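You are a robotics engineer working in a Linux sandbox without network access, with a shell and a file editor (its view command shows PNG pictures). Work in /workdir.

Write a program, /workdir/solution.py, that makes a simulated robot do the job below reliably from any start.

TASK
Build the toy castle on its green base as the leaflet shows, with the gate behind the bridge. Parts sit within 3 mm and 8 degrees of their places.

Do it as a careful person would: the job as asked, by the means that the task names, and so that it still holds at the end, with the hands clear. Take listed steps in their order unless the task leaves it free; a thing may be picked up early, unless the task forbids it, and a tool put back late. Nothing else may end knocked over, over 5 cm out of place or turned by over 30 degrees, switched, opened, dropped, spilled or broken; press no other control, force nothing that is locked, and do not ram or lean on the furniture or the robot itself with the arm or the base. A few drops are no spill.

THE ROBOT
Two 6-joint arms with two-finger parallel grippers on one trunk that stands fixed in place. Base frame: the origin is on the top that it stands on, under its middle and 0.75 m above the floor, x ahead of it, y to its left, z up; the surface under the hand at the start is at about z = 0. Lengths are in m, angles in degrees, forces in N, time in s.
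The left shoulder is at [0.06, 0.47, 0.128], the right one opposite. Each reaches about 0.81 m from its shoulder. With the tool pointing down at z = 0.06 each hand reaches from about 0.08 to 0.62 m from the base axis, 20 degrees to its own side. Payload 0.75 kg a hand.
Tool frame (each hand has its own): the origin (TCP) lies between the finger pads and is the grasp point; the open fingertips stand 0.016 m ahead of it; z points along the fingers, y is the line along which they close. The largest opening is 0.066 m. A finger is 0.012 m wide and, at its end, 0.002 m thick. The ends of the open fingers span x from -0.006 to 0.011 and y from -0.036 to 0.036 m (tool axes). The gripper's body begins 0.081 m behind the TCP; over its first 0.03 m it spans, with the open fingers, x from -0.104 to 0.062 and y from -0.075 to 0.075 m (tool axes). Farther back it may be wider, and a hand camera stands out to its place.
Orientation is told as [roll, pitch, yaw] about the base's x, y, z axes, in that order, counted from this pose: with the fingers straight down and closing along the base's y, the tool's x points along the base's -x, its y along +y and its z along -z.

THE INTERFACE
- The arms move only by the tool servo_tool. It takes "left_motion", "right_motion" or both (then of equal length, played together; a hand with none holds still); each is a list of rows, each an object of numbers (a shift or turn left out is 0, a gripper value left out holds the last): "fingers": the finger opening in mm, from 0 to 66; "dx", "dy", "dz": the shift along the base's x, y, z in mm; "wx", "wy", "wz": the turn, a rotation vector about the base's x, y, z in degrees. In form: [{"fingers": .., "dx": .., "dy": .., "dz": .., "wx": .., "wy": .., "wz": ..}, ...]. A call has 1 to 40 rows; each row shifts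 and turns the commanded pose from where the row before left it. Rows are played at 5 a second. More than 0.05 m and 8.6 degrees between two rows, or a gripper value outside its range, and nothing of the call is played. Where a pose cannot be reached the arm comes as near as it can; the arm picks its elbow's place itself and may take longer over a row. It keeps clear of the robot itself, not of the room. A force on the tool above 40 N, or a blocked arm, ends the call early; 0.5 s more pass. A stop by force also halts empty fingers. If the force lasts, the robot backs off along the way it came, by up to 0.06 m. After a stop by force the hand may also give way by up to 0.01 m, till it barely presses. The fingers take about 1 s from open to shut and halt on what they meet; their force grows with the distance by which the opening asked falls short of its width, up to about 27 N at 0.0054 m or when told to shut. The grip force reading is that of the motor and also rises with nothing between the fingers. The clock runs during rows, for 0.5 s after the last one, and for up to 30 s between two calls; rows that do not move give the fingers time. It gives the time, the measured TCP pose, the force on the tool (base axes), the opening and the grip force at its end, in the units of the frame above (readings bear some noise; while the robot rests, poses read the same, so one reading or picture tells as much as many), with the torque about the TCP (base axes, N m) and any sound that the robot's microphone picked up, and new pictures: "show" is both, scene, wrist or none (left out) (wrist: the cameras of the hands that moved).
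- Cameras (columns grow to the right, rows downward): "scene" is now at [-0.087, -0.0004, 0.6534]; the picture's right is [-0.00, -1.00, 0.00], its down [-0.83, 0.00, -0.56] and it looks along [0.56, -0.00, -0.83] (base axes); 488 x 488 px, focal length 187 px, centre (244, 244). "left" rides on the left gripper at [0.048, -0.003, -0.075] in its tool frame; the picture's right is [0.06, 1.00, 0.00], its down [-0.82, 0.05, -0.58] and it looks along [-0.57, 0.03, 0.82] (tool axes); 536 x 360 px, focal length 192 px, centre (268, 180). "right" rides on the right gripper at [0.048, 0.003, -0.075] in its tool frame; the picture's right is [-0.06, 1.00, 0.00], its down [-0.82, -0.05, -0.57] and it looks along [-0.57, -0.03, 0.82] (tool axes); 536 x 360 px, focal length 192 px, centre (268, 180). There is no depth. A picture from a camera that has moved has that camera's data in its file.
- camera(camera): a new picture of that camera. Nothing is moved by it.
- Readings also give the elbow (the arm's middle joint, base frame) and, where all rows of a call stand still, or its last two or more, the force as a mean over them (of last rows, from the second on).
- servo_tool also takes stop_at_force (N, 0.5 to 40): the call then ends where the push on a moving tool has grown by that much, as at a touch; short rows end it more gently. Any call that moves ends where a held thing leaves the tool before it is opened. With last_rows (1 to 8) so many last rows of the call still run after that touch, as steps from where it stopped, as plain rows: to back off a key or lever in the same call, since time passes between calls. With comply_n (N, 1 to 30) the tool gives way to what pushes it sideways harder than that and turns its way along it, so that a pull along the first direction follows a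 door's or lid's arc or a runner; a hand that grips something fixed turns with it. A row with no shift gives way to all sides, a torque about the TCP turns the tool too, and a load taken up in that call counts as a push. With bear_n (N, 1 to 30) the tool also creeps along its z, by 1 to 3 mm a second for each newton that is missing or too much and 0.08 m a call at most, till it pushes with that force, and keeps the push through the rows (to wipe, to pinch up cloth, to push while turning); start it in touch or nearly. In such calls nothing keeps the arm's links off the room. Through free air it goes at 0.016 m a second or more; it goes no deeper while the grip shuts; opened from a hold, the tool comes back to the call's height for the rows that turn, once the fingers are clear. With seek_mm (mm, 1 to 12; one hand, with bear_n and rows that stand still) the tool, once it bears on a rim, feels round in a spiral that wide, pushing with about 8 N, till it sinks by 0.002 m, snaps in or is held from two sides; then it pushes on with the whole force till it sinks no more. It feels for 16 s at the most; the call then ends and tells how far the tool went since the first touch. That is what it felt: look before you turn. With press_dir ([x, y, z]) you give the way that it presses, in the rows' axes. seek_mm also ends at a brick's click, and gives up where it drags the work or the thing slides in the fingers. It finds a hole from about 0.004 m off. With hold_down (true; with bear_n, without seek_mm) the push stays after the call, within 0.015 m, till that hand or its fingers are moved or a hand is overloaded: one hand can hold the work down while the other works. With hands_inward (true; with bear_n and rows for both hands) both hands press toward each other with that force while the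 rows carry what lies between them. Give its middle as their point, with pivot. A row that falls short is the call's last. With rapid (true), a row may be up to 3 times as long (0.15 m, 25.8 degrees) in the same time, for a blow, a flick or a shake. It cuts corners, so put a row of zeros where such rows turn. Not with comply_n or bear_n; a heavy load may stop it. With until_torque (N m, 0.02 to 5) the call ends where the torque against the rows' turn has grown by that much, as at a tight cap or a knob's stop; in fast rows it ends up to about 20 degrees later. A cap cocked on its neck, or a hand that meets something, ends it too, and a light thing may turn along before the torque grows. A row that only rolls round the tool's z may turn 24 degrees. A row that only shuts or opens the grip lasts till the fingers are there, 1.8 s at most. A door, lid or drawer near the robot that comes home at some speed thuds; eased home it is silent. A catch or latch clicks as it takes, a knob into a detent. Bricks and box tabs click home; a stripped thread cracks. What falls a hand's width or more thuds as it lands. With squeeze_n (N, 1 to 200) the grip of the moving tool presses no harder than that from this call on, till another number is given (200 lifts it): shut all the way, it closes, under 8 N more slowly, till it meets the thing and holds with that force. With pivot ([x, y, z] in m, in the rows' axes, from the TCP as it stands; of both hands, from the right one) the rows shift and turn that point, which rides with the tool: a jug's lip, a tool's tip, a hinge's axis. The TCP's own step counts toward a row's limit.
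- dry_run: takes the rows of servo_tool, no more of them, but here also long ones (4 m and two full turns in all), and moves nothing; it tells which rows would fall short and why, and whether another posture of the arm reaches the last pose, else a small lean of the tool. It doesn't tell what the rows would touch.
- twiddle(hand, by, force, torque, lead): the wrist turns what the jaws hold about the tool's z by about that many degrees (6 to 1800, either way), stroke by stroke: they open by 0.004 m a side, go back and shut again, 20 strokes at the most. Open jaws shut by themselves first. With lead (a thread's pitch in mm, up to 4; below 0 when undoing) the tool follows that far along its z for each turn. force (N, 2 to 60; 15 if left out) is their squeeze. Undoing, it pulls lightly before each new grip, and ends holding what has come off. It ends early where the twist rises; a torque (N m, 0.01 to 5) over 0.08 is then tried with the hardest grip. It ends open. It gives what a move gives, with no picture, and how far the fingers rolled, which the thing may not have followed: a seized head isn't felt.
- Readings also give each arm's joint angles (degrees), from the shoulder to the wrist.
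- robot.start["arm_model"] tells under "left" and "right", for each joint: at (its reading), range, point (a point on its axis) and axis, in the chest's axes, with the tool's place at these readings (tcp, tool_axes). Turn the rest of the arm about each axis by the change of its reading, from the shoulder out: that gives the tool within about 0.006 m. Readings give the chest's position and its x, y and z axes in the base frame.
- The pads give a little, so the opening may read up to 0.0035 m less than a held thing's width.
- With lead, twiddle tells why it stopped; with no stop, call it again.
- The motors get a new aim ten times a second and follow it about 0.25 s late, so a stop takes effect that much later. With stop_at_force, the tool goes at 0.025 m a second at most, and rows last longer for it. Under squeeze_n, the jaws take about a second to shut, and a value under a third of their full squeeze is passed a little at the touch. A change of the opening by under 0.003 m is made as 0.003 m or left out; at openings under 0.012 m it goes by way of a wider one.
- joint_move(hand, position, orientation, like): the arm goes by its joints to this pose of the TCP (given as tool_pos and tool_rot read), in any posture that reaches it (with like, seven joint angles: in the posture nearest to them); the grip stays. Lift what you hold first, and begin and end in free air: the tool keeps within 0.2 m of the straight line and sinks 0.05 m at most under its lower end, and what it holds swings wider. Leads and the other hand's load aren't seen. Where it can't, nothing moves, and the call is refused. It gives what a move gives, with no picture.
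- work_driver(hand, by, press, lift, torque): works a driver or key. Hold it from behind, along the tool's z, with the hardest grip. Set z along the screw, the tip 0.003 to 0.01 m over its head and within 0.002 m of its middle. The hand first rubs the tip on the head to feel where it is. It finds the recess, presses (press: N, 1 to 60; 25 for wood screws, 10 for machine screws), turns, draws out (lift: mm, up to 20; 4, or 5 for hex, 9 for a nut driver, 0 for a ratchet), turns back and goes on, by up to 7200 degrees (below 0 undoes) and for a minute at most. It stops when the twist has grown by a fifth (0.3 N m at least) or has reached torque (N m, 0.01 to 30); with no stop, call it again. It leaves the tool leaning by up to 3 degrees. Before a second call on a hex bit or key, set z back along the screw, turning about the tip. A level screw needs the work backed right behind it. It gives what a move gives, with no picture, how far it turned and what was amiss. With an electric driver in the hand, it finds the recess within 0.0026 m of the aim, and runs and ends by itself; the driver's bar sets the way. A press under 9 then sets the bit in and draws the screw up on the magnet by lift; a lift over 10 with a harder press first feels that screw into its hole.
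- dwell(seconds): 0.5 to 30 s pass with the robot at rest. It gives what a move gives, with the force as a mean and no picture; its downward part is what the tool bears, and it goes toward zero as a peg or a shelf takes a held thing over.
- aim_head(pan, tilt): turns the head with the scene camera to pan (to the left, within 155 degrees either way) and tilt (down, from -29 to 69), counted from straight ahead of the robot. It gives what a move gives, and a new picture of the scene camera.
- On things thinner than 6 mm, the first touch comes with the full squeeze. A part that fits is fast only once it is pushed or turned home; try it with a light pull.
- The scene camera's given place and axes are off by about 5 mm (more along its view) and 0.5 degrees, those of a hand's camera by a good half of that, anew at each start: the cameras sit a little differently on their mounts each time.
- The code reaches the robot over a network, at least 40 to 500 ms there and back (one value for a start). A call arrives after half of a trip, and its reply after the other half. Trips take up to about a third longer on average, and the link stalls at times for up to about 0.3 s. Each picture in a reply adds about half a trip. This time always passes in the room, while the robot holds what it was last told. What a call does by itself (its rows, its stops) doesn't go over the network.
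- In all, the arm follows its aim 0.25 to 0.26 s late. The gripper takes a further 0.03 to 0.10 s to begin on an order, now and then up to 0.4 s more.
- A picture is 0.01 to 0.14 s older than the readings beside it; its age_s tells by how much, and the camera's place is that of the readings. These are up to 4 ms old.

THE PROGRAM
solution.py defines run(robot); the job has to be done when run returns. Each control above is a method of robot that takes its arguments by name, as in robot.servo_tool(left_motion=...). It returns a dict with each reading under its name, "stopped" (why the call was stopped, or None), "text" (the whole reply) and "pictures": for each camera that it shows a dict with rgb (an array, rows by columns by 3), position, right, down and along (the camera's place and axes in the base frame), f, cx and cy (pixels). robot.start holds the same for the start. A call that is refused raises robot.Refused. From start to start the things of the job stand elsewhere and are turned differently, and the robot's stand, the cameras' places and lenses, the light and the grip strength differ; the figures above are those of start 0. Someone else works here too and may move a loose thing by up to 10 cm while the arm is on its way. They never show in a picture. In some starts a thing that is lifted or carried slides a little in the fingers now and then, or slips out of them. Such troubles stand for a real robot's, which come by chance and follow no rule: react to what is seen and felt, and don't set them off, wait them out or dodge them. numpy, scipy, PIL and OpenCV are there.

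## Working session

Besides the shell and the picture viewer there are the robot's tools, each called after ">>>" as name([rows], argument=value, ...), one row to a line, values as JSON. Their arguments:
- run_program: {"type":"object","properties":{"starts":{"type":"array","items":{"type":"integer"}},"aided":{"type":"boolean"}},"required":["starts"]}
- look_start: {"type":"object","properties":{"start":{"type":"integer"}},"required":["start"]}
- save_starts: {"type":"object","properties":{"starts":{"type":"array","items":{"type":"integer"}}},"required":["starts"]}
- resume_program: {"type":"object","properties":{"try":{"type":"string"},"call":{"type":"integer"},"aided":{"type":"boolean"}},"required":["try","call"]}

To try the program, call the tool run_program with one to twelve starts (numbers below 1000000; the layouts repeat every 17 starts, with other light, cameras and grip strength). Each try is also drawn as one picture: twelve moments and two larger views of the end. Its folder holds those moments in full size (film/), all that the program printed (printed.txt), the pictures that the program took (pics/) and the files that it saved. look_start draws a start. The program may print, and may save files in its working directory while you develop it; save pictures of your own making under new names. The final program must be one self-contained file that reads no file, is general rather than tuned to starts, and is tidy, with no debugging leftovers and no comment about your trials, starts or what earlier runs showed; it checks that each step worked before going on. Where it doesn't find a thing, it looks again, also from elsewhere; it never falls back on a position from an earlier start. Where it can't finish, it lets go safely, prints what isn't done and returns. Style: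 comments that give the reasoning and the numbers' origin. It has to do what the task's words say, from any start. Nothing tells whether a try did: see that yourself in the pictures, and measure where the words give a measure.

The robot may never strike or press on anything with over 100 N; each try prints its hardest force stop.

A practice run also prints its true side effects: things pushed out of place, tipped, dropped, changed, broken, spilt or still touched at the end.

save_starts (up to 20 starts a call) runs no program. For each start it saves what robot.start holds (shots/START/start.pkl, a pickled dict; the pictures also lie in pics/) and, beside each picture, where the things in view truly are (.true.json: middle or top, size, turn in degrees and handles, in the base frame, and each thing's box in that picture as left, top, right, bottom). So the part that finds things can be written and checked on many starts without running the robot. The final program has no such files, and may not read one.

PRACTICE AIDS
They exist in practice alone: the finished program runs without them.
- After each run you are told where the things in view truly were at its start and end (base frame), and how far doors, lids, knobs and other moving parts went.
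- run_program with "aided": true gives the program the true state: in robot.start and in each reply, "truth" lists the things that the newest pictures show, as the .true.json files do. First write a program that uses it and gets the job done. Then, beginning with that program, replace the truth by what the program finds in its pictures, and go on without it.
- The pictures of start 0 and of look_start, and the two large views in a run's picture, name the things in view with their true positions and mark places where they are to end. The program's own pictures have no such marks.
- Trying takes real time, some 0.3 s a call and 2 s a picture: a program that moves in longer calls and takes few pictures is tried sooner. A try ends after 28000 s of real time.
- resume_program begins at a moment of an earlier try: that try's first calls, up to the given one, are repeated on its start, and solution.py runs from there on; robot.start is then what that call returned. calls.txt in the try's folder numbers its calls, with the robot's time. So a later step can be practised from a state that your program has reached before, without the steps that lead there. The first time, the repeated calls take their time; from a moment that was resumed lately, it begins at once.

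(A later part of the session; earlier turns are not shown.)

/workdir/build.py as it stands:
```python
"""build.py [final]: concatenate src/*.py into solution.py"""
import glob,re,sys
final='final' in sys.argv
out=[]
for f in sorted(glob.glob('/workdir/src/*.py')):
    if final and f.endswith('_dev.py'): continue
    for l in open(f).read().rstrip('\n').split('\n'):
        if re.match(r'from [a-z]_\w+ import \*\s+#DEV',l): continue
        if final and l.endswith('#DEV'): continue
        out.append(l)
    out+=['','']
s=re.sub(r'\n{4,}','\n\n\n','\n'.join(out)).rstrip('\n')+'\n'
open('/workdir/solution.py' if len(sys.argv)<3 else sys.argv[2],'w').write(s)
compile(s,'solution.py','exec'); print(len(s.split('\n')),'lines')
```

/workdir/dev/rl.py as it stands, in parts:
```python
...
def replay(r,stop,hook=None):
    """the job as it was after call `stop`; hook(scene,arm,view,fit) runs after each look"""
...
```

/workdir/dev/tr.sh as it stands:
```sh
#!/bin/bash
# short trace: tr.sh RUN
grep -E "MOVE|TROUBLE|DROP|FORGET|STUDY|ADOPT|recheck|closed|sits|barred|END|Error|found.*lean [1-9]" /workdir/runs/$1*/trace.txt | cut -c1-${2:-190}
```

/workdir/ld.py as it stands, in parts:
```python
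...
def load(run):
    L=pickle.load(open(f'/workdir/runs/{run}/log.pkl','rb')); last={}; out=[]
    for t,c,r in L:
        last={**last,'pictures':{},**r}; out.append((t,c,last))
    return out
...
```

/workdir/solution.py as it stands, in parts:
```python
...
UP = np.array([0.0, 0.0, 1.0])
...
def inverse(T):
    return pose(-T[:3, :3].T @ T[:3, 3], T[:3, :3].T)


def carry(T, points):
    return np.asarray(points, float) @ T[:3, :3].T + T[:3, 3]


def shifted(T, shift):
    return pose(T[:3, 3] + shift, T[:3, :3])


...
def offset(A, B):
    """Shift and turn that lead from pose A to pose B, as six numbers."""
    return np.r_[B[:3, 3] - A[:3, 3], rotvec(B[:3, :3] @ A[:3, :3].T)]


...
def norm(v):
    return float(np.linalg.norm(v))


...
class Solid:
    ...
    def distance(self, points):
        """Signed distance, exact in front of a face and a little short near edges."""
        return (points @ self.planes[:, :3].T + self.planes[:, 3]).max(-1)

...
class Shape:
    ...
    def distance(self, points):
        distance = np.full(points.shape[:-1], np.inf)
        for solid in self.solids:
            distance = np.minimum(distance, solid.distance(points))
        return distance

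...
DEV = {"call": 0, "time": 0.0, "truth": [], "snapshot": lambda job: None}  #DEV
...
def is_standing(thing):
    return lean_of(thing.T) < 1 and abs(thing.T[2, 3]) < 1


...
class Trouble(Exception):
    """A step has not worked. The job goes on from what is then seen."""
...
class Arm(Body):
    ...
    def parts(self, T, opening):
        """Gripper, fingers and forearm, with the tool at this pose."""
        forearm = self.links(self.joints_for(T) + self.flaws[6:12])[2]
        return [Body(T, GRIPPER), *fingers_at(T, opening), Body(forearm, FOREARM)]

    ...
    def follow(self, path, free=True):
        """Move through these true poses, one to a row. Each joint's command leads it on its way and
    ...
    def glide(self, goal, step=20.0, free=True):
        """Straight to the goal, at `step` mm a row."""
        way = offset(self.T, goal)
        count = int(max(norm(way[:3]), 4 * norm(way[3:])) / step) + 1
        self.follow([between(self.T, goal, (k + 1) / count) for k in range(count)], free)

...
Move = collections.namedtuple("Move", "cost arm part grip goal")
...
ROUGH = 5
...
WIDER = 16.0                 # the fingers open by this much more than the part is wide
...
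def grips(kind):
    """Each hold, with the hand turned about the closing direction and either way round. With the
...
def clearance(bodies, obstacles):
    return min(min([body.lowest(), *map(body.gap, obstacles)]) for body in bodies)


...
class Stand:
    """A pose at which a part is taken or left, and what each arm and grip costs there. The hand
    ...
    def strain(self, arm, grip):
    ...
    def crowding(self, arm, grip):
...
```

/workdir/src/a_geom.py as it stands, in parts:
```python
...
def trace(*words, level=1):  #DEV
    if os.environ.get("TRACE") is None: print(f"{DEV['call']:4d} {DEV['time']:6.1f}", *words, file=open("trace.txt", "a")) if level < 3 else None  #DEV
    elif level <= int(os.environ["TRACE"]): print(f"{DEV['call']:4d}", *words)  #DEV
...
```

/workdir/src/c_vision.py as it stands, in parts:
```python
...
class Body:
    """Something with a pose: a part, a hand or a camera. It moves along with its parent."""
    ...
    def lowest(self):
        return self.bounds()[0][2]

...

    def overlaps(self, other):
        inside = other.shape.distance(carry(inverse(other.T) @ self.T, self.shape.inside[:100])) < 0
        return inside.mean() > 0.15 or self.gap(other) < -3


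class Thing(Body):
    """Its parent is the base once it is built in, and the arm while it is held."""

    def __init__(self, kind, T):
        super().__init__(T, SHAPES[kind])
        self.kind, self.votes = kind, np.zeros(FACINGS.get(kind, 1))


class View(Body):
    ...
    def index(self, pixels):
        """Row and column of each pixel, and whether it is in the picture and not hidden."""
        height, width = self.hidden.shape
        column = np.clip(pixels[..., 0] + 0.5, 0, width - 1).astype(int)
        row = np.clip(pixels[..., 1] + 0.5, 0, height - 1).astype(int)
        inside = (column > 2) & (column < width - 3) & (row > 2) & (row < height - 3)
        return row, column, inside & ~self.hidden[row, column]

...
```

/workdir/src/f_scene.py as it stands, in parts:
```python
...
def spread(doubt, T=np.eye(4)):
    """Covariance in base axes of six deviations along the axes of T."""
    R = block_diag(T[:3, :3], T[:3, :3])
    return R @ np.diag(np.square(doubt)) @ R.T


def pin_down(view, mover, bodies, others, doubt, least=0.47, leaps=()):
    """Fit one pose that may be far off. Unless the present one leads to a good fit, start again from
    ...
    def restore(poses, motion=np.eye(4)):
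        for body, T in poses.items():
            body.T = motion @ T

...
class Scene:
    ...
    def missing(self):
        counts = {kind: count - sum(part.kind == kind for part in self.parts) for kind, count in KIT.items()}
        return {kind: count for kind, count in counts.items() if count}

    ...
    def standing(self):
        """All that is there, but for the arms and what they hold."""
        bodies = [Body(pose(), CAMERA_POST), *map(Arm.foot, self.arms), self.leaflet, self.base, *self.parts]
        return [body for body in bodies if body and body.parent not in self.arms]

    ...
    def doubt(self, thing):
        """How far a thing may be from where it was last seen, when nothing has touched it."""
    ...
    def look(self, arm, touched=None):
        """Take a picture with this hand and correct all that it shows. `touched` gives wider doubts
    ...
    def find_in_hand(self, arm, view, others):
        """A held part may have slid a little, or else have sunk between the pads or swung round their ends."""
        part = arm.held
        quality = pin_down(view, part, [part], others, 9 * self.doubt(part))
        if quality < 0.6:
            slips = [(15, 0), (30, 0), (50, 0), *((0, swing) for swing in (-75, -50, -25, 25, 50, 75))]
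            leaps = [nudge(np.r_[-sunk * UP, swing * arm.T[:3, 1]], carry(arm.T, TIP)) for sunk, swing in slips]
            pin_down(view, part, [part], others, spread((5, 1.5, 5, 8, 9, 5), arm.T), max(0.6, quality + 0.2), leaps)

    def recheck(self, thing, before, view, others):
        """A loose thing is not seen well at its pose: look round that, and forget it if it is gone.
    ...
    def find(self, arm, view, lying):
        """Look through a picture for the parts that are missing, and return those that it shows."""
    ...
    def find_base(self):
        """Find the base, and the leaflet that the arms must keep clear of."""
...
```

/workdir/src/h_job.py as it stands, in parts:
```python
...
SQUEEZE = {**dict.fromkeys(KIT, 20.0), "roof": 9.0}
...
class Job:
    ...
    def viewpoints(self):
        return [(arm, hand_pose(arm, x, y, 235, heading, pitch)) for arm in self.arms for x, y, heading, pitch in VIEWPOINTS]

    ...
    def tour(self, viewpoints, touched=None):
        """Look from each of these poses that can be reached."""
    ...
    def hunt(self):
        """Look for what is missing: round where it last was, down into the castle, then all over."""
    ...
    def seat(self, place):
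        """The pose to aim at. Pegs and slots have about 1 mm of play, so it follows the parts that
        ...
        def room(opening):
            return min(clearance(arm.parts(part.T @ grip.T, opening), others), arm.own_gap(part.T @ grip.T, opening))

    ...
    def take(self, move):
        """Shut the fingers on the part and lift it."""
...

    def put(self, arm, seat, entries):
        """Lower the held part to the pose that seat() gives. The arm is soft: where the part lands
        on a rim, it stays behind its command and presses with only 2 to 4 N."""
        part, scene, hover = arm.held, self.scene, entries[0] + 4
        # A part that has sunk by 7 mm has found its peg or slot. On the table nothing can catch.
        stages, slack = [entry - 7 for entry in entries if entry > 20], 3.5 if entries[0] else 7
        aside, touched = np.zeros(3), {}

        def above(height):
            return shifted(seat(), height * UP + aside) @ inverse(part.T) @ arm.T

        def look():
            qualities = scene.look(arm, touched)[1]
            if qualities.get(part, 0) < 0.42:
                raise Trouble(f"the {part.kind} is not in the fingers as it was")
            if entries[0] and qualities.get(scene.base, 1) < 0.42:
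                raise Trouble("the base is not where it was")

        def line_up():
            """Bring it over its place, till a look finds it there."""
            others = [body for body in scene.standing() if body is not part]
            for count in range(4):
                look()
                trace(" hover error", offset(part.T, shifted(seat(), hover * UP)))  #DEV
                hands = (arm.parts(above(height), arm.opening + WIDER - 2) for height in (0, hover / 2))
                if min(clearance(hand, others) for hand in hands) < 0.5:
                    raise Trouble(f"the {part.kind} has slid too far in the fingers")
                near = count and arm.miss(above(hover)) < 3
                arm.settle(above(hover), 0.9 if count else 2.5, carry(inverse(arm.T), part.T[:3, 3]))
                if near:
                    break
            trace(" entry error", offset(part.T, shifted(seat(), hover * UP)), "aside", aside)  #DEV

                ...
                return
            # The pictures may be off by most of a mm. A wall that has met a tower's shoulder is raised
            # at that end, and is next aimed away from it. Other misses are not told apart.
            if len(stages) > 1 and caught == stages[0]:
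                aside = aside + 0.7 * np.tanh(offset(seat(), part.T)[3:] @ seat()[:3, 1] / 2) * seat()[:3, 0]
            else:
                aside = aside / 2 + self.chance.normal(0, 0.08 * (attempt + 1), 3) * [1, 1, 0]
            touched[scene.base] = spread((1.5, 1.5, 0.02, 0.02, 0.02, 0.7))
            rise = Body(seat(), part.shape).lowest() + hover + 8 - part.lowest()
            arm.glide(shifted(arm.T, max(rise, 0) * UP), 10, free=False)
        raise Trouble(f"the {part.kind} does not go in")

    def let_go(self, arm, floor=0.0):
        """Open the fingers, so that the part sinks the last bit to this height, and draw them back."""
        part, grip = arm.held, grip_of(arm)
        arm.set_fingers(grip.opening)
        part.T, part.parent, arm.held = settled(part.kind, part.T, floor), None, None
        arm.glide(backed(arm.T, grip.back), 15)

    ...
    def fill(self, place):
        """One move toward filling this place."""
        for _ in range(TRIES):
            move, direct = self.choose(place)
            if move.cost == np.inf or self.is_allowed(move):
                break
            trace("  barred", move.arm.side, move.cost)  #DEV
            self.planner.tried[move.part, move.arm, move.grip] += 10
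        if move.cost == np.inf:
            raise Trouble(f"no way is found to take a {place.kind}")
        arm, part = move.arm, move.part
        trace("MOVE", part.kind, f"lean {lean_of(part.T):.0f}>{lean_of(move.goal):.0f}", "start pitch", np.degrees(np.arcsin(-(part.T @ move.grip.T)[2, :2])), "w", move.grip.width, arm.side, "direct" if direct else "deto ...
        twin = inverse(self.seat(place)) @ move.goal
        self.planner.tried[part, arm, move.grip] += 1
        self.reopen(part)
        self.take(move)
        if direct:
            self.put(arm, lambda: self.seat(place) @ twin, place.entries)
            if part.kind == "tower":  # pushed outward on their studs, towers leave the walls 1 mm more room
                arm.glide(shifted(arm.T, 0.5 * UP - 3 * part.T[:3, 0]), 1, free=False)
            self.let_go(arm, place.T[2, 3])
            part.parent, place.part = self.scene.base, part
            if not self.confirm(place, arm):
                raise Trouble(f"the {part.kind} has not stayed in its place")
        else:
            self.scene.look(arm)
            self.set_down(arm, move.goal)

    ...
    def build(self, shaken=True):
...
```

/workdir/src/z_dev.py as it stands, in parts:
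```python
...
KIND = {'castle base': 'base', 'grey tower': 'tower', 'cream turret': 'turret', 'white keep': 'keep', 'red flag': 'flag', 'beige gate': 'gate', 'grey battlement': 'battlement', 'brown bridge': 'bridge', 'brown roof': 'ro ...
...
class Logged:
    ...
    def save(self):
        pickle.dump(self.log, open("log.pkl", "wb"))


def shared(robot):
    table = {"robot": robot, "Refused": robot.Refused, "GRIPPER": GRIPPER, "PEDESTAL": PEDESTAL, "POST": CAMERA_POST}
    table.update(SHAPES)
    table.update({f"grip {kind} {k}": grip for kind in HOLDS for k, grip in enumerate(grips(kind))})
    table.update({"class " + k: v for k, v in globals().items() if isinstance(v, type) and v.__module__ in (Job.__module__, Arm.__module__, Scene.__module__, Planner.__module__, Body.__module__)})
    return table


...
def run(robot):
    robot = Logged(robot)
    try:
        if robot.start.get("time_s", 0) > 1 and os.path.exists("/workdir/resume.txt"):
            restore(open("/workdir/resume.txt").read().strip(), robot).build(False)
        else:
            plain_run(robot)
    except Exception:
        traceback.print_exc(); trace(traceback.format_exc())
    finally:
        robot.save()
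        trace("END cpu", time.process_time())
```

View /workdir/tmp/a.png

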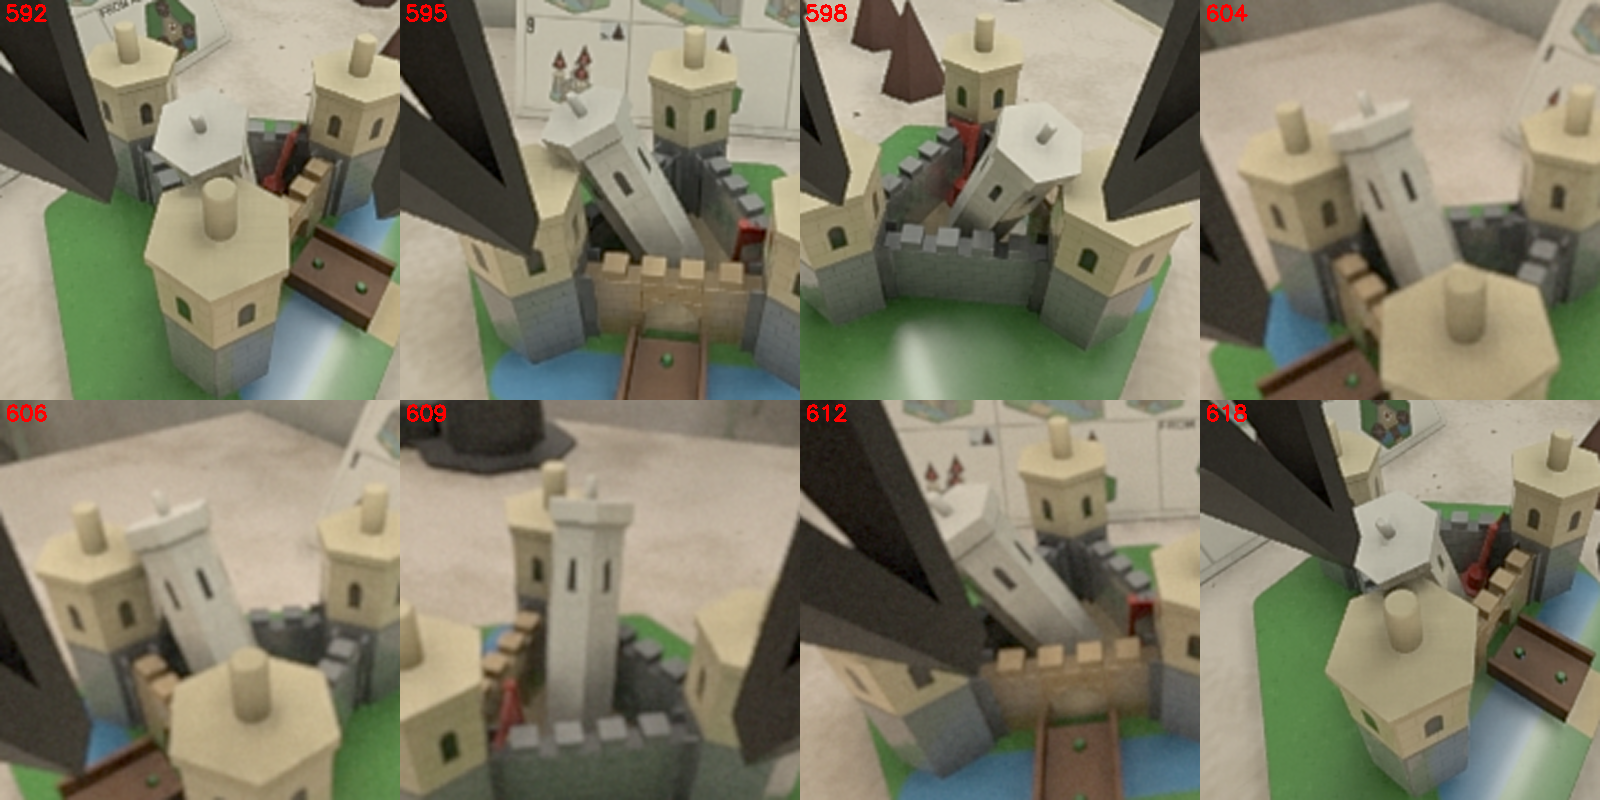

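```bash
cd /workdir && cat > dev/mk.py <<'EOF'
"""mk.py RUN call: snapshot of the job after that call, by replay (needs the run's own code in src)"""
from off import *
from rl import *
import off
r,c=sys.argv[1],int(sys.argv[2]); os.environ['TRACE']='0'
job=replay(r,c)
names={id(v):k for k,v in shared(job.scene.robot).items()}
class P(pickle.Pickler):
    def persistent_id(self,o): return names.get(id(o))
os.makedirs(f'/workdir/tmp/snap_{r}',exist_ok=True)
P(open(f'/workdir/tmp/snap_{r}/{c:04d}.pkl','wb')).dump(job)
print(job.scene.missing(),[bool(p.part) for p in job.places])
EOF
cd dev && python mk.py 026_start28 521 2>&1 | tail -5; cd ..; sed -n 519,524p runs/026_start28/calls.txt | cut -c1-150
for r in 19 20 33; do echo == $r; bash dev/tr.sh 026_start$r | grep -B2 -A3 TROUBLE | cut -c1-170; done
```

```text
Trouble: the flag has not stayed in its place.
end
{'flag': 1} [True, True, True, True, True, True, True, True, True, True, True, False, False, False, False]
519 720.1 s servo_tool
520 721.5 s servo_tool
521 721.6 s camera
522 723.0 s joint_move
523 723.8 s joint_move
524 723.9 s dry_run
== 19
 489  837.8 MOVE roof lean 0>0 start pitch [30.  0.] w 37 right direct cost 2.1 from [ 321.63 -330.76   -0.  ] to [323.28  83.11 118.81] pitch [29.96 -0.02] grip cost 1
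 498  856.2  closed 35.9 37 8.5
 499  858.1 TROUBLE stopped in row 6 (right hand): the held thing left the tool; the commanded pose is now the measured one 
 520  893.3   sits flag [ 0.88 -0.08 -0.02  0.03 -0.03  0.85] (-2.0 3.0 -0.1 | -0.1) (-3.4 3.5 0.0 | 0.1)
 520  893.3   sits turret [ 1.2   0.6   0.04  0.03 -0.03  0.02] (-3.3 3.2 -0.1 | 0.1) (-3.4 3.5 0.0 | 0.1)
 520  893.3   sits turret [ 0.76 -0.2   0.04  0.02  0.02 -0.39] (-2.4 3.3 -0.1 | -0.3) (-3.4 3.5 0.0 | 0.1)
== 20
 414  596.3   recheck turret [247.35 225.7   -0.  ] 0.07 -> 0.00 tint 0.16 [0. 0. 0. 0. 0. 0.]
 414  596.3   FORGET turret [247.35 225.7   -0.  ]
 414  596.3 TROUBLE the turret is not where the fingers are to shut 
 433  625.6   STUDY turret 35 [333, 317, 330, 334, 320, 333, 326] at [264.36 304.12  34.5 ] up [-0.  0.  1.] low -0.0
 446  654.5   sits bridge [-0.09  0.01 -0.08  0.08  0.02  0.22] (2.6 -5.8 -0.0 | -0.1) (2.5 -5.4 0.1 | -0.3)
 446  654.5   sits keep [ 0.41 -0.62 -0.04  0.06  0.03  0.27] (3.0 -6.0 0.1 | 0.9) (2.5 -5.4 0.1 | -0.3)
--
 573  840.7 MOVE roof lean 0>0 start pitch [30. -0.] w 37 right direct cost 1.8 from [ 310.1  -340.33   -0.  ] to [286.12  79.92 118.77] pitch [29.94  0.07] grip cost 1
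 584  858.0  closed 37.6 37 5.4
 587  862.8 TROUBLE stopped in row 6 (right hand): the held thing left the tool; the commanded pose is now the measured one 
 590  865.6   FORGET roof [ 326.17 -330.36  145.32]
 606  889.2   STUDY roof 35 [289, 278, 281, 286, 292, 287, 292] at [ 328.26 -353.24   49.49] up [0. 0. 1.] low -0.0
 616  913.2   sits flag [ 0.   -0.36 -0.1   0.09  0.04  0.78] (2.9 -5.5 -0.1 | -0.7) (2.3 -4.9 0.1 | -0.5)
--
 675  999.5 MOVE roof lean 0>0 start pitch [22.5  -0.01] w 45 right direct cost 1.3 from [ 431.23 -476.01   -0.01] to [408.58  -1.27 118.96] pitch [22.43  0.07] grip cost
 686 1018.8  closed 44.1 45 7.8
 689 1024.6 TROUBLE stopped in row 9 (right hand): the held thing left the tool; the commanded pose is now the measured one 
 692 1027.3   FORGET roof [ 467.16 -421.2   158.63]
 708 1049.9   STUDY roof 35 [250, 251, 257, 257, 255, 265, 256] at [ 449.45 -462.03   49.46] up [-0. -0.  1.] low -0.0
 717 1074.0   sits roof [-0.41 -0.38 -0.01  0.08  0.05 -0.38] (3.5 -4.4 -0.2 | -0.1) (2.5 -5.4 0.1 | -0.7)
== 33
  60  100.2 MOVE tower lean 0>0 start pitch [15.    0.01] w 52.1 left direct cost 2.4 from [257.15 428.32  -0.  ] to [415.74   1.07  11.95] pitch [14.97  0.01] grip cost 
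  67  114.4 TROUBLE things are not where they were, near the tower 
  76  122.1 MOVE tower lean 0>0 start pitch [15.01  0.  ] w 52.1 left direct cost 2.8 from [172.88 309.91   0.  ] to [416.04   0.6   11.94] pitch [14.96  0.01] grip cost 
  86  138.9  closed 51.1 52.1 18.1
 105  167.8   sits tower [ 0.3  -0.43  0.09 -0.02 -0.05 -0.13] (4.5 -2.6 0.0 | -0.5) (4.1 -1.8 -0.0 | -0.4)
```

```bash
cd /workdir && cat dev/x_roof.py; cat > dev/r1.py <<'EOF'
"""opening and grip force while roofs (or KIND) are carried"""
import sys,glob,pickle,os
kind=os.environ.get('KIND','roof')
for d in sorted(sum((glob.glob(f'/workdir/runs/{p}*') for p in sys.argv[1:]),[])):
    L=pickle.load(open(d+'/log.pkl','rb')); cur=None
    for l in open(d+'/trace.txt'):
        w=l.split()
        if 'MOVE' in l: cur=(w[3],'left' if ' left ' in l else 'right',l[l.index('start pitch')+11:].split(']')[0],l.split(' w ')[1].split()[0])
        elif ' closed ' in l and cur[0]==kind:
            n=int(w[0]); out=[]
            for name,kw,r in L[n:n+16]:
                if name=='servo_tool' and isinstance(r,dict):
                    if out and 'fingers' in list(kw.values())[0][0]: break
                    out.append(f"{1000*r[cur[1]+'_grip_width']:.1f}/{r[cur[1]+'_gripper_force']:.0f}"+('!' if r['stopped'] else ''))
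                    if r['stopped']: break
            print(d[-11:],n,cur[2:],*out)
EOF
python dev/r1.py 019 023 026
```

```text
def run(robot):
    global SQUEEZE
    robot = Logged(robot); job = Job(robot); scene = job.scene; job.survey(); arm = job.arms[1]
    for w, pitch, SQUEEZE in TESTS:
        try:
            part = min((p for p in scene.parts if p.kind == "roof"), key=lambda p: norm(p.T[:2, 3] - [320, -212]))
            st = Stand(scene, part, part.T)
            gs = [g for g in grips("roof") if g.width == w and g.cost < ROUGH and abs(np.degrees(np.arcsin(-(part.T @ g.T)[2, 0])) - pitch) < 2]
            g = min(gs, key=lambda g: st.strain(arm, g) + st.crowding(arm, g))
            job.take(Move(0, arm, part, g, None)); a = arm.opening
            arm.play([{"dx": 0.0}] * 5)
            RES.setdefault((w, pitch, SQUEEZE), []).append(round(w - arm.opening, 1))
            arm.glide(shifted(arm.T, -29 * UP), 10); job.let_go(arm); scene.look(arm, {part: 9 * scene.doubt(part)})
        except Trouble as t:
            RES.setdefault((w, pitch, SQUEEZE), []).append("X" if "left the" in str(t) else "?")
            if arm.held:
                job.let_go(arm); scene.look(arm, {part: spread((10, 10, .02, .02, .02, 10))})
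            if scene.missing(): job.hunt()
    robot.save()
    for k in sorted(RES): print(k, *RES[k])
RES = {}
019_start12 556 (' [22.5 -0. ', '45') 43.4/16 42.9/14 42.9/15 42.9/15 42.9/14 42.9/14 42.9/14
019_start12 583 (' [22.5  0. ', '45') 43.2/16 43.2/16 36.4/15 36.4/15 36.4/15 36.4/15 36.4/15 36.4/15 36.4/14 36.4/15 36.4/15
019_start12 633 (' [15.02 -0.01', '45') 43.7/16 43.7/17 43.7/16 43.7/16 43.7/16 43.7/16 43.7/16 43.7/16 43.7/16
019_start13 442 (' [30.    0.01', '37') 36.3/18 36.3/18 36.3/18 36.3/18 36.3/18 36.3/18 36.3/18 36.3/18 36.3/18 36.3/18
019_start13 473 (' [29.99  0.  ', '45') 43.6/18 43.6/18 43.6/18 43.6/17 43.6/18 43.6/18 43.6/17 43.6/18
019_start13 501 (' [15. -0.', '45') 43.6/17 43.6/18 43.6/18 43.6/18 43.6/18 43.6/18 43.6/18 43.6/18
019_start14 599 (' [30.    0.01', '37') 36.4/19 36.4/18 36.4/18 36.4/18 36.4/19 36.4/18 36.4/18
019_start14 627 (' [30.  0.', '37') 35.6/18 35.6/18 35.6/18 35.6/18 35.6/18 35.6/18 35.6/18 35.6/18 35.6/18
019_start14 657 (' [15.    0.01', '45') 42.0/18 42.0/18 42.0/18 42.0/18 42.0/18 42.0/18 42.0/18
019_start15 470 (' [30.    0.01', '37') 36.5/17 36.5/17 36.4/16 36.4/17 36.4/17 36.4/17 36.4/17
019_start15 498 (' [22.52  0.01', '45') 43.8/19 43.8/20 43.8/19 40.8/19 40.8/19 40.8/20 40.7/18
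019_start15 526 (' [14.99  0.  ', '45') 43.8/17 43.8/17 43.8/16 43.8/17 43.8/17 43.8/17 43.8/17
023_start18 455 (' [22.49  0.  ', '45') 44.1/8 44.1/8 44.1/8 44.1/7 44.1/8 44.1/8 44.1/8
023_start18 482 (' [22.48  0.03', '45') 43.7/5 43.7/6 43.7/6 43.7/5 43.7/5 43.7/6 43.7/5 43.7/6
023_start18 510 (' [15.01  0.  ', '45') 42.5/8 42.5/9 42.5/9 42.5/9 42.5/9 42.5/8 42.5/8
023_start19 620 (' [30.  0.', '37') 36.7/9 19.6/0!
023_start19 670 (' [30. -0.', '37') 36.3/8 36.3/8 36.3/8 36.3/8 36.3/8 36.3/8 36.3/8 36.3/8 36.3/8 36.3/8 36.3/8 36.3/8
023_start19 703 (' [30. -0.', '45') 45.0/6 45.0/6 45.0/6 45.0/6 45.0/6 45.0/6 45.0/6
023_start19 730 (' [22.5  -0.01', '45') 43.9/8 43.7/8 43.7/8 43.7/8 43.7/8 43.7/8 43.7/8
023_start20 776 (' [30.    0.01', '45') 45.8/6 45.8/6 45.6/9 45.6/9 45.6/9 45.6/9 45.6/9 45.6/9 45.6/10 45.6/9 45.6/9
023_start20 814 (' [22.5 -0. ', '45') 44.1/8 44.1/8 30.7/0!
023_start20 871 (' [-31.3  28.3', '53') 52.3/7 52.3/8 52.1/8 52.1/8 52.1/8 52.1/8
023_start20 899 (' [22.54 -0.06', '45') 44.1/8 44.1/8 44.1/8 44.1/8 44.1/7 44.1/8 44.1/8 44.1/8 44.1/7 44.1/8
023_start20 930 (' [22.5  -0.01', '45') 44.7/7 44.7/8 44.7/7 44.7/8 44.7/7 44.7/7 44.7/7 44.7/7 44.7/7 44.7/8 44.7/7
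023_start22 794 (' [30.01  0.01', '37') 36.7/8 36.7/9 36.7/9 36.7/9 36.7/9 36.7/8 36.7/9 36.7/9 36.7/8
023_start22 823 (' [29.99 -0.01', '37') 36.7/6 36.7/6 36.5/6 36.5/6 36.5/6 36.5/6 36.5/5 36.5/6 36.5/6 36.5/6
023_start22 851 (' [15.01 -0.02', '45') 44.3/6 44.3/6 44.3/6 44.3/6 44.3/6 44.3/6
023_start33 472 (' [30.   -0.01', '37') 36.0/8 36.0/8 35.8/8 35.8/8 35.8/9 35.8/8 35.8/8
023_start33 499 (' [22.49 -0.01', '45') 43.3/8 43.3/8 43.1/8 43.1/7 43.1/7 43.1/7 43.1/8 43.1/8 43.1/8
023_start33 529 (' [14.99 -0.02', '45') 43.5/8 43.5/8 43.5/7 43.5/8 43.5/8 43.5/7
026_start19 498 (' [30.  0.', '37') 35.9/8 25.1/0!
026_start19 551 (' [30.    0.01', '37') 36.5/8 36.5/8 36.5/7 36.5/8 36.5/8 36.5/8 36.5/8 36.5/8 36.5/8 36.5/8 36.5/8
026_start19 582 (' [30. -0.', '45') 44.1/7 44.1/7 44.1/7 44.1/6 44.1/7 44.1/7 44.1/6
026_start19 609 (' [22.49  0.  ', '45') 44.1/6 44.1/7 44.1/7 44.1/6 44.1/7 44.1/7
026_start20 584 (' [30. -0.', '37') 37.6/5 37.6/6 21.4/0!
026_start20 653 (' [30.    0.01', '37') 37.0/9 37.0/9 37.0/9 37.0/9 37.0/9 37.0/9 37.0/8 37.0/8 37.0/9 37.0/8 36.7/8
026_start20 686 (' [22.5  -0.01', '45') 44.1/8 44.1/7 16.6/0!
026_start20 754 (' [22.5   0.01', '45') 44.1/7 44.1/7 44.1/7 44.1/7 44.1/7 44.1/7 44.1/7 44.1/7 44.1/7 44.1/6 44.1/7
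026_start20 786 (' [22.5 -0. ', '45') 44.1/8 44.1/9 44.1/8 44.1/8 44.1/8 44.1/8 44.1/8 44.1/8 44.1/8
026_start33 510 (' [30.   -0.01', '37') 34.7/5 34.7/6 34.4/9 34.4/10 34.4/9 34.4/10 34.4/9 34.4/9 34.4/9 34.4/9 34.4/10
026_start33 543 (' [22.49 -0.  ', '45') 43.1/8 43.1/8 43.0/8 43.0/8 43.0/8 43.0/8 43.0/8
026_start33 570 (' [14.95  0.02', '45') 43.7/6 43.7/5 43.1/8 43.1/8 43.1/8 43.1/9
```

```bash
cd /workdir && cat > dev/r2.py <<'EOF'
"""slide in the fingers: from the true part pose against the tool reading, first look after grasp"""
import sys,glob,re
for d in sorted(sum((glob.glob(f'/workdir/runs/{p}*') for p in sys.argv[1:]),[])):
    out=[];cur=None
    for l in open(d+'/trace.txt'):
        w=l.split()
        if 'MOVE' in l: cur=w[3][:4]; first=True
        elif 'hover error' in l and first:
            v=list(map(float,l[l.index('[')+1:l.index(']')].split())); first=False
            out.append(f"{cur}{v[2]+15:+.0f}"+(f"/{max(map(abs,v[3:5])):.0f}d" if max(map(abs,v[3:5]))>4 else ''))
        elif 'left the tool' in l: out.append(cur+'!!')
    print(d[-11:],*out)
EOF
python dev/r2.py 026; python dev/r2.py 023 019 | cut -c1-250
```

```text
026_start19 towe-1 towe-3 towe+1 gate-10 batt-10 batt+0 batt-7 keep-39 brid-49 turr+5 turr-0 turr+3 flag+0 roof!! roof+3 roof+0 roof+1
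026_start20 towe+1 towe-0 towe+4 gate-11 batt-9 batt+3 batt-6 keep-49 brid-45 turr+0 turr-2 turr+1 flag+2 roof!! roof+3 roof!! roof-6 roof+1
026_start28 towe+6 towe+2 towe+1 gate-11 batt-12 batt-1 batt-8 keep-48 brid-52 turr-3 turr-3 turr-1 flag+0
026_start33 towe-2 towe-5 towe+0 gate-12 batt-11 batt+0 batt-9 keep-47 brid-51 turr+2 turr-5 turr+0 flag-3 roof+3 roof-3 roof+3
019_start12 towe+16 towe+16 towe+15 gate+16 gate+14 batt+22 batt+14 batt+15 keep+16 brid+16 turr+17 turr+17 turr+14 flag+14 roof+17 roof+19 roof+17
019_start13 towe+14 towe+13 towe+14 gate+13 batt+14 batt+15 batt+11 keep+14 brid+14 turr+15 turr+15 turr+15 flag+15 roof+20 roof+17 roof+15
019_start14 towe+14 towe+15 towe+15 towe+15 gate+17 batt+16 batt+14 batt+20 batt+16 keep+14 brid+15 turr+15 turr+18 turr+15 flag+15 roof+18 roof+17 roof+20
019_start15 towe+15 towe+9 towe!! towe+13 gate+16 batt+16 batt+15 batt+13 keep+13 brid+15 turr+11 turr+14 turr+15 flag+16 roof+17 roof+23 roof+17
023_start18 towe+17 towe+10 towe+15 gate+16 batt+14 batt+14 batt+14 keep+15 brid+15 turr+17 turr+18 turr+15 flag+17 roof+17 roof+18 roof+16
023_start19 towe+15 towe+18 towe+15 gate+19 gate+17 batt+17 batt+16 batt+14 keep+14 brid+14 turr+14 turr+17 turr+15 flag+16 roof!! roof+20 roof+19 roof+16
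023_start20 towe+14 towe+15 towe+15 gate+16 batt+19 batt+15 batt+14 batt+16 batt+19 batt+16 keep+16 brid+14 turr+17 turr+20 turr+14 flag+15 roof+15 roof!! roof+15 roof+17 roof+15
023_start22 towe+16 towe+15 towe+14 gate+14 gate+15 gate+14 gate+17 gate+15 batt+16 batt+15 batt+15 batt+16 keep+14 brid+15 turr+17 turr+14 turr+16 flag+15 roof+16 roof+18 roof+16
023_start28 towe+12 towe+12 towe+14 gate+16 batt+18 batt+14
023_start33 towe+15 towe+15 towe+16 gate+17 batt+16 batt+17 batt+15 keep+14 brid+14 turr+19 turr+12 turr+14 flag+17 roof+16 roof+20 roof+16
```

```bash
cd /workdir && ls runs | tr '\n' ' '; echo; for r in 012 013 014 015 016 017 018 020 021 022; do python dev/r1.py $r 2>/dev/null | awk '{printf "%s %s %s %s | ", $1,$2,$4,$(NF>7?6:5); p=""; for(i=5;i<=NF;i++){ if ($i ~ /\//) {split($i,a,"/"); if (p=="" || (a[1]-p)>0.3 || (p-a[1])>0.3) printf "%s ", $i; p=a[1]} } print ""}'; done; for d in runs/021* runs/022*; do echo $d; grep -E "^\(" $d/printed.txt; done; grep -l "left the tool" runs/*/trace.txt | while read f; do echo -n "$f: "; grep -E "MOVE|left the tool" $f | grep -B1 "left the tool" | grep MOVE | awk '{printf "%s ", $4}'; echo; done
```

```text
002_start1 003_start1 004_start1 005_start5 005_start8 006_start3 007_start0 008_start0 009_start0 010_start0 010_start1 011_start1 012_start1 012_start2 012_start3 012_start4 013_start1 014_start1 015_start1 015_start3 015_start8 015_start9 016_start6 017_start7 018_start10 018_start11 019_start12 019_start13 019_start14 019_start15 020_start11 020_start16 021_start11 022_start11 022_start9 023_start18 023_start19 023_start20 023_start22 023_start28 023_start33 024_start19 025_start33 026_start19 026_start20 026_start28 026_start33 
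018_start10 1093 [30.01 ', | 35.3/20 55.2/0 
018_start10 1120 [29.99 ', | 43.4/20 
018_start10 1153 [22.5 ', | 42.8/19 
018_start10 1178 [22.54 '45') | 44.0/20 
018_start10 1206 [22.5 ', | 51.8/20 65.7/0 
018_start10 1236 [15. '53') | 50.8/20 
020_start11 1225 [30.01 ', | 35.7/19 11.8/0! 
020_start11 1296 [30.02 '37') | 35.3/19 16.7/18! 
020_start11 1354 [29.99 '37') | 34.6/20 13.3/18 
020_start11 1428 [30. '37') | 35.3/19 13.7/16! 
020_start11 1487 [29.99 '37') | 35.0/19 7.2/23! 
020_start11 1545 [30. '37') | 36.1/19 16.0/18! 
020_start16 1745 [30. '37') | 37.2/19 
020_start16 1815 [29.99 '37') | 36.7/19 
020_start16 1845 [22.5 '45') | 44.4/19 64.4/0 
020_start16 1913 [22.5 '45') | 44.2/19 
020_start16 1942 [14.95 '45') | 44.2/19 64.1/0 
020_start16 2005 [22. '45') | 43.4/18 
runs/021_start11
runs/022_start11
(37, 7.5, 6) 2.8 2.8
(37, 7.5, 12) 2.4 2.0
(37, 7.5, 20) 3.2 3.6
(37, 7.5, 200) 22.9 ? 24.5 ?
(37, 30, 6) 0.5 0.9
(37, 30, 12) 1.3 2.0
(37, 30, 20) X X
(37, 30, 200) 23.3 ? 1.7
(45, 7.5, 6) 2.4 2.1
(45, 7.5, 12) 3.6 2.8
(45, 7.5, 20) 4.0 3.6
(45, 7.5, 200) 23.7 ? 23.7 ?
(45, 30, 6) 1.7 0.9
(45, 30, 12) 0.9 0.2
(45, 30, 20) X 2.1
(45, 30, 200) 1.7 0.9
(53, 7.5, 6) 2.8 1.3
(53, 7.5, 12) 2.5 2.8
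(53, 7.5, 20) 2.8 2.8
(53, 7.5, 200) X 24.5 ?
(53, 30, 6) 1.7 2.1
(53, 30, 12) 0.9 0.9
(53, 30, 20) 2.8 1.3
(53, 30, 200) 24.9 ? 0.9
runs/022_start9
runs/010_start0/trace.txt: battlement 
runs/015_start1/trace.txt: tower 
runs/015_start9/trace.txt: roof 
runs/016_start6/trace.txt: tower 
runs/017_start7/trace.txt: flag 
runs/018_start10/trace.txt: turret 
runs/019_start15/trace.txt: tower 
runs/020_start11/trace.txt: tower roof roof roof roof roof 
runs/023_start19/trace.txt: roof 
runs/023_start20/trace.txt: roof 
runs/026_start19/trace.txt: roof 
runs/026_start20/trace.txt: roof roof 
```

```bash
cd /workdir && python - <<'EOF'
p='src/c_vision.py'; s=open(p).read()
a=s.index('    def overlaps(self'); b=s.index('class Thing(Body)')
s=s[:a]+'''    def overlaps(self, other):
        """Whether they cannot both be there. A peg may reach into this one, for that may be hollow."""
        skin, inside = (other.shape.distance(carry(inverse(other.T) @ self.T, points))
                        for points in (self.shape.skin, self.shape.inside[:100]))
        return skin.min() < -3 or (inside < 0).mean() > 0.25


'''+s[b:]
open(p,'w').write(s)

p='src/h_job.py'; s=open(p).read()
s=s.replace('''    def put(self, arm, seat, entries):
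        """Lower the held part to the pose that seat() gives. The arm is soft: where the part lands
        on a rim, it stays behind its command and presses with only 2 to 4 N."""''','''    def put(self, arm, seat, entries, under=()):
        """Lower the held part to the pose that seat() gives, on the things `under` it. The arm is soft:
        where the part lands on a rim, it stays behind its command and presses with only 2 to 4 N."""''')
s=s.replace('''            if entries[0] and qualities.get(scene.base, 1) < 0.42:
                raise Trouble("the base is not where it was")

''','''            for thing in under:
                if qualities.get(thing, 1) < (0.42 if thing is scene.base else 0.3):
                    raise Trouble(f"the {thing.kind} is not where it was")

        def has_room():
            """Whether the hand, as it holds the part by now, can go down there and open."""
            others = [body for body in scene.standing() if body is not part]
            hands = (arm.parts(above(height), arm.opening + WIDER - 2) for height in (0, hover / 2))
            return min(clearance(hand, others) for hand in hands) > 0.5

''')
s=s.replace('''            others = [body for body in scene.standing() if body is not part]
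            for count in range(4):''','''            for count in range(4):''')
s=s.replace('''                hands = (arm.parts(above(height), arm.opening + WIDER - 2) for height in (0, hover / 2))
                if min(clearance(hand, others) for hand in hands) < 0.5:
                    raise''','''                if not has_room():
                    raise''')
s=s.replace('''            rise = Body(seat(), part.shape).lowest() + hover + 8 - part.lowest()
            arm.glide(shifted(arm.T, max(rise, 0) * UP), 10, free=False)
''','''            # Cocked on a peg, it would take that along. So it is righted as it rises, where there is room.
            rise = max(0, Body(seat(), part.shape).lowest() + hover + 8 - part.lowest())
            arm.glide(above(hover + 8) if has_room() else shifted(arm.T, rise * UP), 10, free=False)
''')
s=s.replace('''            self.put(arm, lambda: self.seat(place) @ twin, place.entries)
''','''            under = [self.scene.base, *(holder.part for holder in place.on)]
            self.put(arm, lambda: self.seat(place) @ twin, place.entries, under)
''')
open(p,'w').write(s)

p='src/f_scene.py'; s=open(p).read()
s=s.replace('''        part = arm.held
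        quality = pin_down(view, part, [part], others, 9 * self.doubt(part))
''','''        part = arm.held
        start = part.T  #DEV
        quality = pin_down(view, part, [part], others, 9 * self.doubt(part))
''').replace('''max(0.6, quality + 0.2), leaps)
''','''max(0.6, quality + 0.2), leaps)
        if norm(offset(start, part.T)) > 3.5: trace("  SLID", part.kind, offset(start, part.T))  #DEV
''')
open(p,'w').write(s)

p='src/z_dev.py'; s=open(p).read()
s=s.replace('''restore(open("/workdir/resume.txt").read().strip(), robot).build(False)''','''words = open("/workdir/resume.txt").read().split()
            restore(words[0], robot).build(len(words) > 1)''')
open(p,'w').write(s)
EOF
sed -i 's/MOVE|TROUBLE/MOVE|SLID|TROUBLE/' dev/tr.sh
cat > dev/x_roof.py <<'EOF'


def run(robot):
    robot = Logged(robot); job = Job(robot); scene = job.scene; scene.find_base(); arm = job.arms[1]
    for a, view, _ in job.tour(job.viewpoints()):
        scene.find(a, view, lying=False)
    t0 = time.time()
    for rep, (w, pitch), sq in itertools.product(range(3), [(45, 22.5), (37, 30), (53, 15), (45, 30)], (9, 14, 20)):
        SQUEEZE["roof"] = sq
        if time.time() - t0 > 1500: break
        try:
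            roofs = [p for p in scene.parts if p.kind == "roof" and is_standing(p)]
            if not roofs: break
            part = min(roofs, key=lambda p: norm(p.T[:2, 3] - [320, -212]))
            st = Stand(scene, part, part.T)
            gs = [g for g in grips("roof") if g.width == w and g.cost < ROUGH and abs(np.degrees(np.arcsin(-(part.T @ g.T)[2, 0])) - pitch) < 2]
            g = min(gs, key=lambda g: st.strain(arm, g) + st.crowding(arm, g))
            job.take(Move(0, arm, part, g, None)); a = arm.opening
            T = arm.T
            arm.follow([shifted(T, np.array([-d, 0, 0.])) for d in (5, 25, 50, 50, 25, 5, 0, 25, 50, 50, 25, 0)])
            RES.setdefault((sq, w, pitch), []).append(f"{w - a:.1f}+{a - arm.opening:.1f}")
            arm.glide(shifted(arm.T, -29 * UP), 10); job.let_go(arm); scene.look(arm, {part: 9 * scene.doubt(part)})
        except Trouble as t:
            RES.setdefault((sq, w, pitch), []).append("X" if "left the" in str(t) else "?")
            trace("TROUBLE", t)
            with contextlib.suppress(Trouble):
                if arm.held:
                    job.let_go(arm); scene.look(arm, {part: spread((15, 15, .02, .02, .02, 10))})
                if scene.missing() and len([p for p in scene.parts if p.kind == "roof" and is_standing(p)]) < 1: job.hunt()
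            scene.missing = lambda: {}
    robot.save()
    for k in sorted(RES): print(k, *RES[k])
RES = {}
EOF
python build.py && cat dev/x_roof.py >> solution.py
```

```text
2295 lines
```

>>> run_program(starts=[20,19], aided=true)

```text
start 20: the program ran to its end; ended at 1019 s after 735 calls; force stops 0; side effects: none; picture: runs/027_start20/film.png
truly, at the start (base frame, m): castle base middle [0.321, 0.009, 0.013], turned -93.0 degrees; grey tower middle [0.12, 0.095, 0.035], turned -56.0 degrees; cream turret middle [0.244, 0.23, 0.035], turned -64.0 degrees; brown roof middle [0.316, -0.211, 0.05], turned -60.0 degrees; grey tower middle [0.138, 0.308, 0.035], turned 34.0 degrees; cream turret middle [0.337, 0.263, 0.035], turned -89.0 degrees; brown roof middle [0.307, -0.332, 0.05], turned -64.0 degrees; grey tower middle [0.25, 0.373, 0.035], turned 127.0 degrees; cream turret middle [0.378, 0.391, 0.035], turned -103.0 degrees; brown roof middle [0.427, -0.467, 0.05], turned -76.0 degrees; beige gate middle [0.144, -0.103, 0.029], turned -66.0 degrees; grey battlement middle [0.146, -0.233, 0.029], turned -96.0 degrees; grey battlement middle [0.2, -0.432, 0.029], turned -67.0 degrees; white keep middle [0.427, 0.209, 0.07], turned -85.0 degrees; red flag middle [0.496, 0.203, 0.035], turned -77.0 degrees; brown bridge middle [0.429, -0.197, 0.009], turned -92.0 degrees
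truly, at the end (base frame, m): castle base middle [0.321, 0.009, 0.013], turned -93.0 degrees; grey tower middle [0.12, 0.095, 0.035], turned -56.0 degrees; cream turret middle [0.244, 0.23, 0.035], turned -64.0 degrees; brown roof middle [0.305, -0.251, 0.05], turned -69.0 degrees; grey tower middle [0.138, 0.308, 0.035], turned 34.0 degrees; cream turret middle [0.337, 0.263, 0.035], turned -89.0 degrees; brown roof middle [0.307, -0.336, 0.05], turned -63.0 degrees; grey tower middle [0.25, 0.373, 0.035], turned 127.0 degrees; cream turret middle [0.378, 0.391, 0.035], turned -103.0 degrees; brown roof middle [0.427, -0.467, 0.05], turned -76.0 degrees; beige gate middle [0.144, -0.103, 0.029], turned -66.0 degrees; grey battlement middle [0.146, -0.233, 0.029], turned -96.0 degrees; grey battlement middle [0.2, -0.432, 0.029], turned -67.0 degrees; white keep middle [0.427, 0.209, 0.07], turned -85.0 degrees; red flag middle [0.496, 0.203, 0.035], turned -77.0 degrees; brown bridge middle [0.429, -0.197, 0.009], turned -92.0 degrees
(9, 37, 30) 0.5+0.0 1.1+0.0 1.5+0.0
(9, 45, 22.5) 0.9+0.0 0.9+0.0 2.0+0.0
(9, 45, 30) 0.5+0.0 -0.1+0.0 0.9+0.0
(9, 53, 15) 0.9+0.0 2.0+0.0 1.6+0.0
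(14, 37, 30) 0.9+0.0 2.6+0.0 2.1+0.0
(14, 45, 22.5) 0.5+0.0 2.0+0.2 2.2+0.0
(14, 45, 30) X 2.2+0.0 2.8+0.0
(14, 53, 15) 0.7+0.0 2.4+0.0 2.2+0.0
(20, 37, 30) 2.6+0.0 1.3+0.0 2.1+0.0
(20, 45, 22.5) 0.9+0.2 1.1+0.0 2.4+0.0
(20, 45, 30) 1.3+0.2 0.9+0.0 1.7+0.5
(20, 53, 15) 1.3+0.0 2.6+0.0 2.6+0.0

start 19: the program ran to its end; ended at 1097 s after 660 calls; force stops 0; side effects: none; picture: runs/027_start19/film.png
truly, at the start (base frame, m): castle base middle [0.369, 0.009, 0.013], turned -89.0 degrees; grey tower middle [0.154, 0.165, 0.035], turned -77.0 degrees; cream turret middle [0.311, 0.21, 0.035], turned -64.0 degrees; brown roof middle [0.319, -0.222, 0.05], turned -69.0 degrees; grey tower middle [0.166, 0.317, 0.035], turned 11.0 degrees; cream turret middle [0.294, 0.299, 0.035], turned -94.0 degrees; brown roof middle [0.323, -0.332, 0.05], turned -60.0 degrees; grey tower middle [0.249, 0.43, 0.035], turned 162.0 degrees; cream turret middle [0.369, 0.416, 0.035], turned -83.0 degrees; brown roof middle [0.419, -0.48, 0.05], turned -86.0 degrees; beige gate middle [0.116, -0.039, 0.029], turned -68.0 degrees; grey battlement middle [0.215, -0.291, 0.029], turned -58.0 degrees; grey battlement middle [0.135, -0.301, 0.029], turned -99.0 degrees; white keep middle [0.459, 0.209, 0.07], turned -87.0 degrees; red flag middle [0.439, 0.282, 0.035], turned -123.0 degrees; brown bridge middle [0.422, -0.208, 0.009], turned -113.0 degrees
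truly, at the end (base frame, m): castle base middle [0.369, 0.009, 0.013], turned -89.0 degrees; grey tower middle [0.154, 0.165, 0.035], turned -77.0 degrees; cream turret middle [0.311, 0.21, 0.035], turned -64.0 degrees; brown roof middle [0.264, -0.248, 0.05], turned -45.0 degrees; grey tower middle [0.166, 0.317, 0.035], turned 11.0 degrees; cream turret middle [0.294, 0.299, 0.035], turned -94.0 degrees; brown roof middle [0.323, -0.332, 0.05], turned -60.0 degrees; grey tower middle [0.249, 0.43, 0.035], turned 162.0 degrees; cream turret middle [0.369, 0.416, 0.035], turned -83.0 degrees; brown roof middle [0.419, -0.48, 0.05], turned -86.0 degrees; beige gate middle [0.116, -0.039, 0.029], turned -68.0 degrees; grey battlement middle [0.206, -0.295, 0.029], turned -46.0 degrees; grey battlement middle [0.135, -0.301, 0.029], turned -99.0 degrees; white keep middle [0.459, 0.209, 0.07], turned -87.0 degrees; red flag middle [0.439, 0.282, 0.035], turned -123.0 degrees; brown bridge middle [0.422, -0.208, 0.009], turned -113.0 degrees
(9, 37, 30) X 1.1+0.0 1.1+0.0
(9, 45, 22.5) ? 2.2+0.0 0.4+0.0
(9, 45, 30) X X -0.2+0.0
(9, 53, 15) 1.7+0.0 1.9+0.0 X
(14, 37, 30) 2.2+0.0 1.1+2.1 0.9+0.0
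(14, 45, 22.5) 0.9+0.0 2.1+0.0 0.9+0.0
(14, 45, 30) 0.5+0.0 0.9+0.2 0.9+0.0
(14, 53, 15) 1.7+0.0 2.7+0.0 X
(20, 37, 30) 1.7+0.0 0.5+0.0 0.7+0.0
(20, 45, 22.5) 0.9+0.0 1.5+0.2 1.5+0.0
(20, 45, 30) 0.9+0.0 0.7+0.0 1.5+0.0
(20, 53, 15) 3.2+0.0 1.5+0.0 2.3+0.0
```

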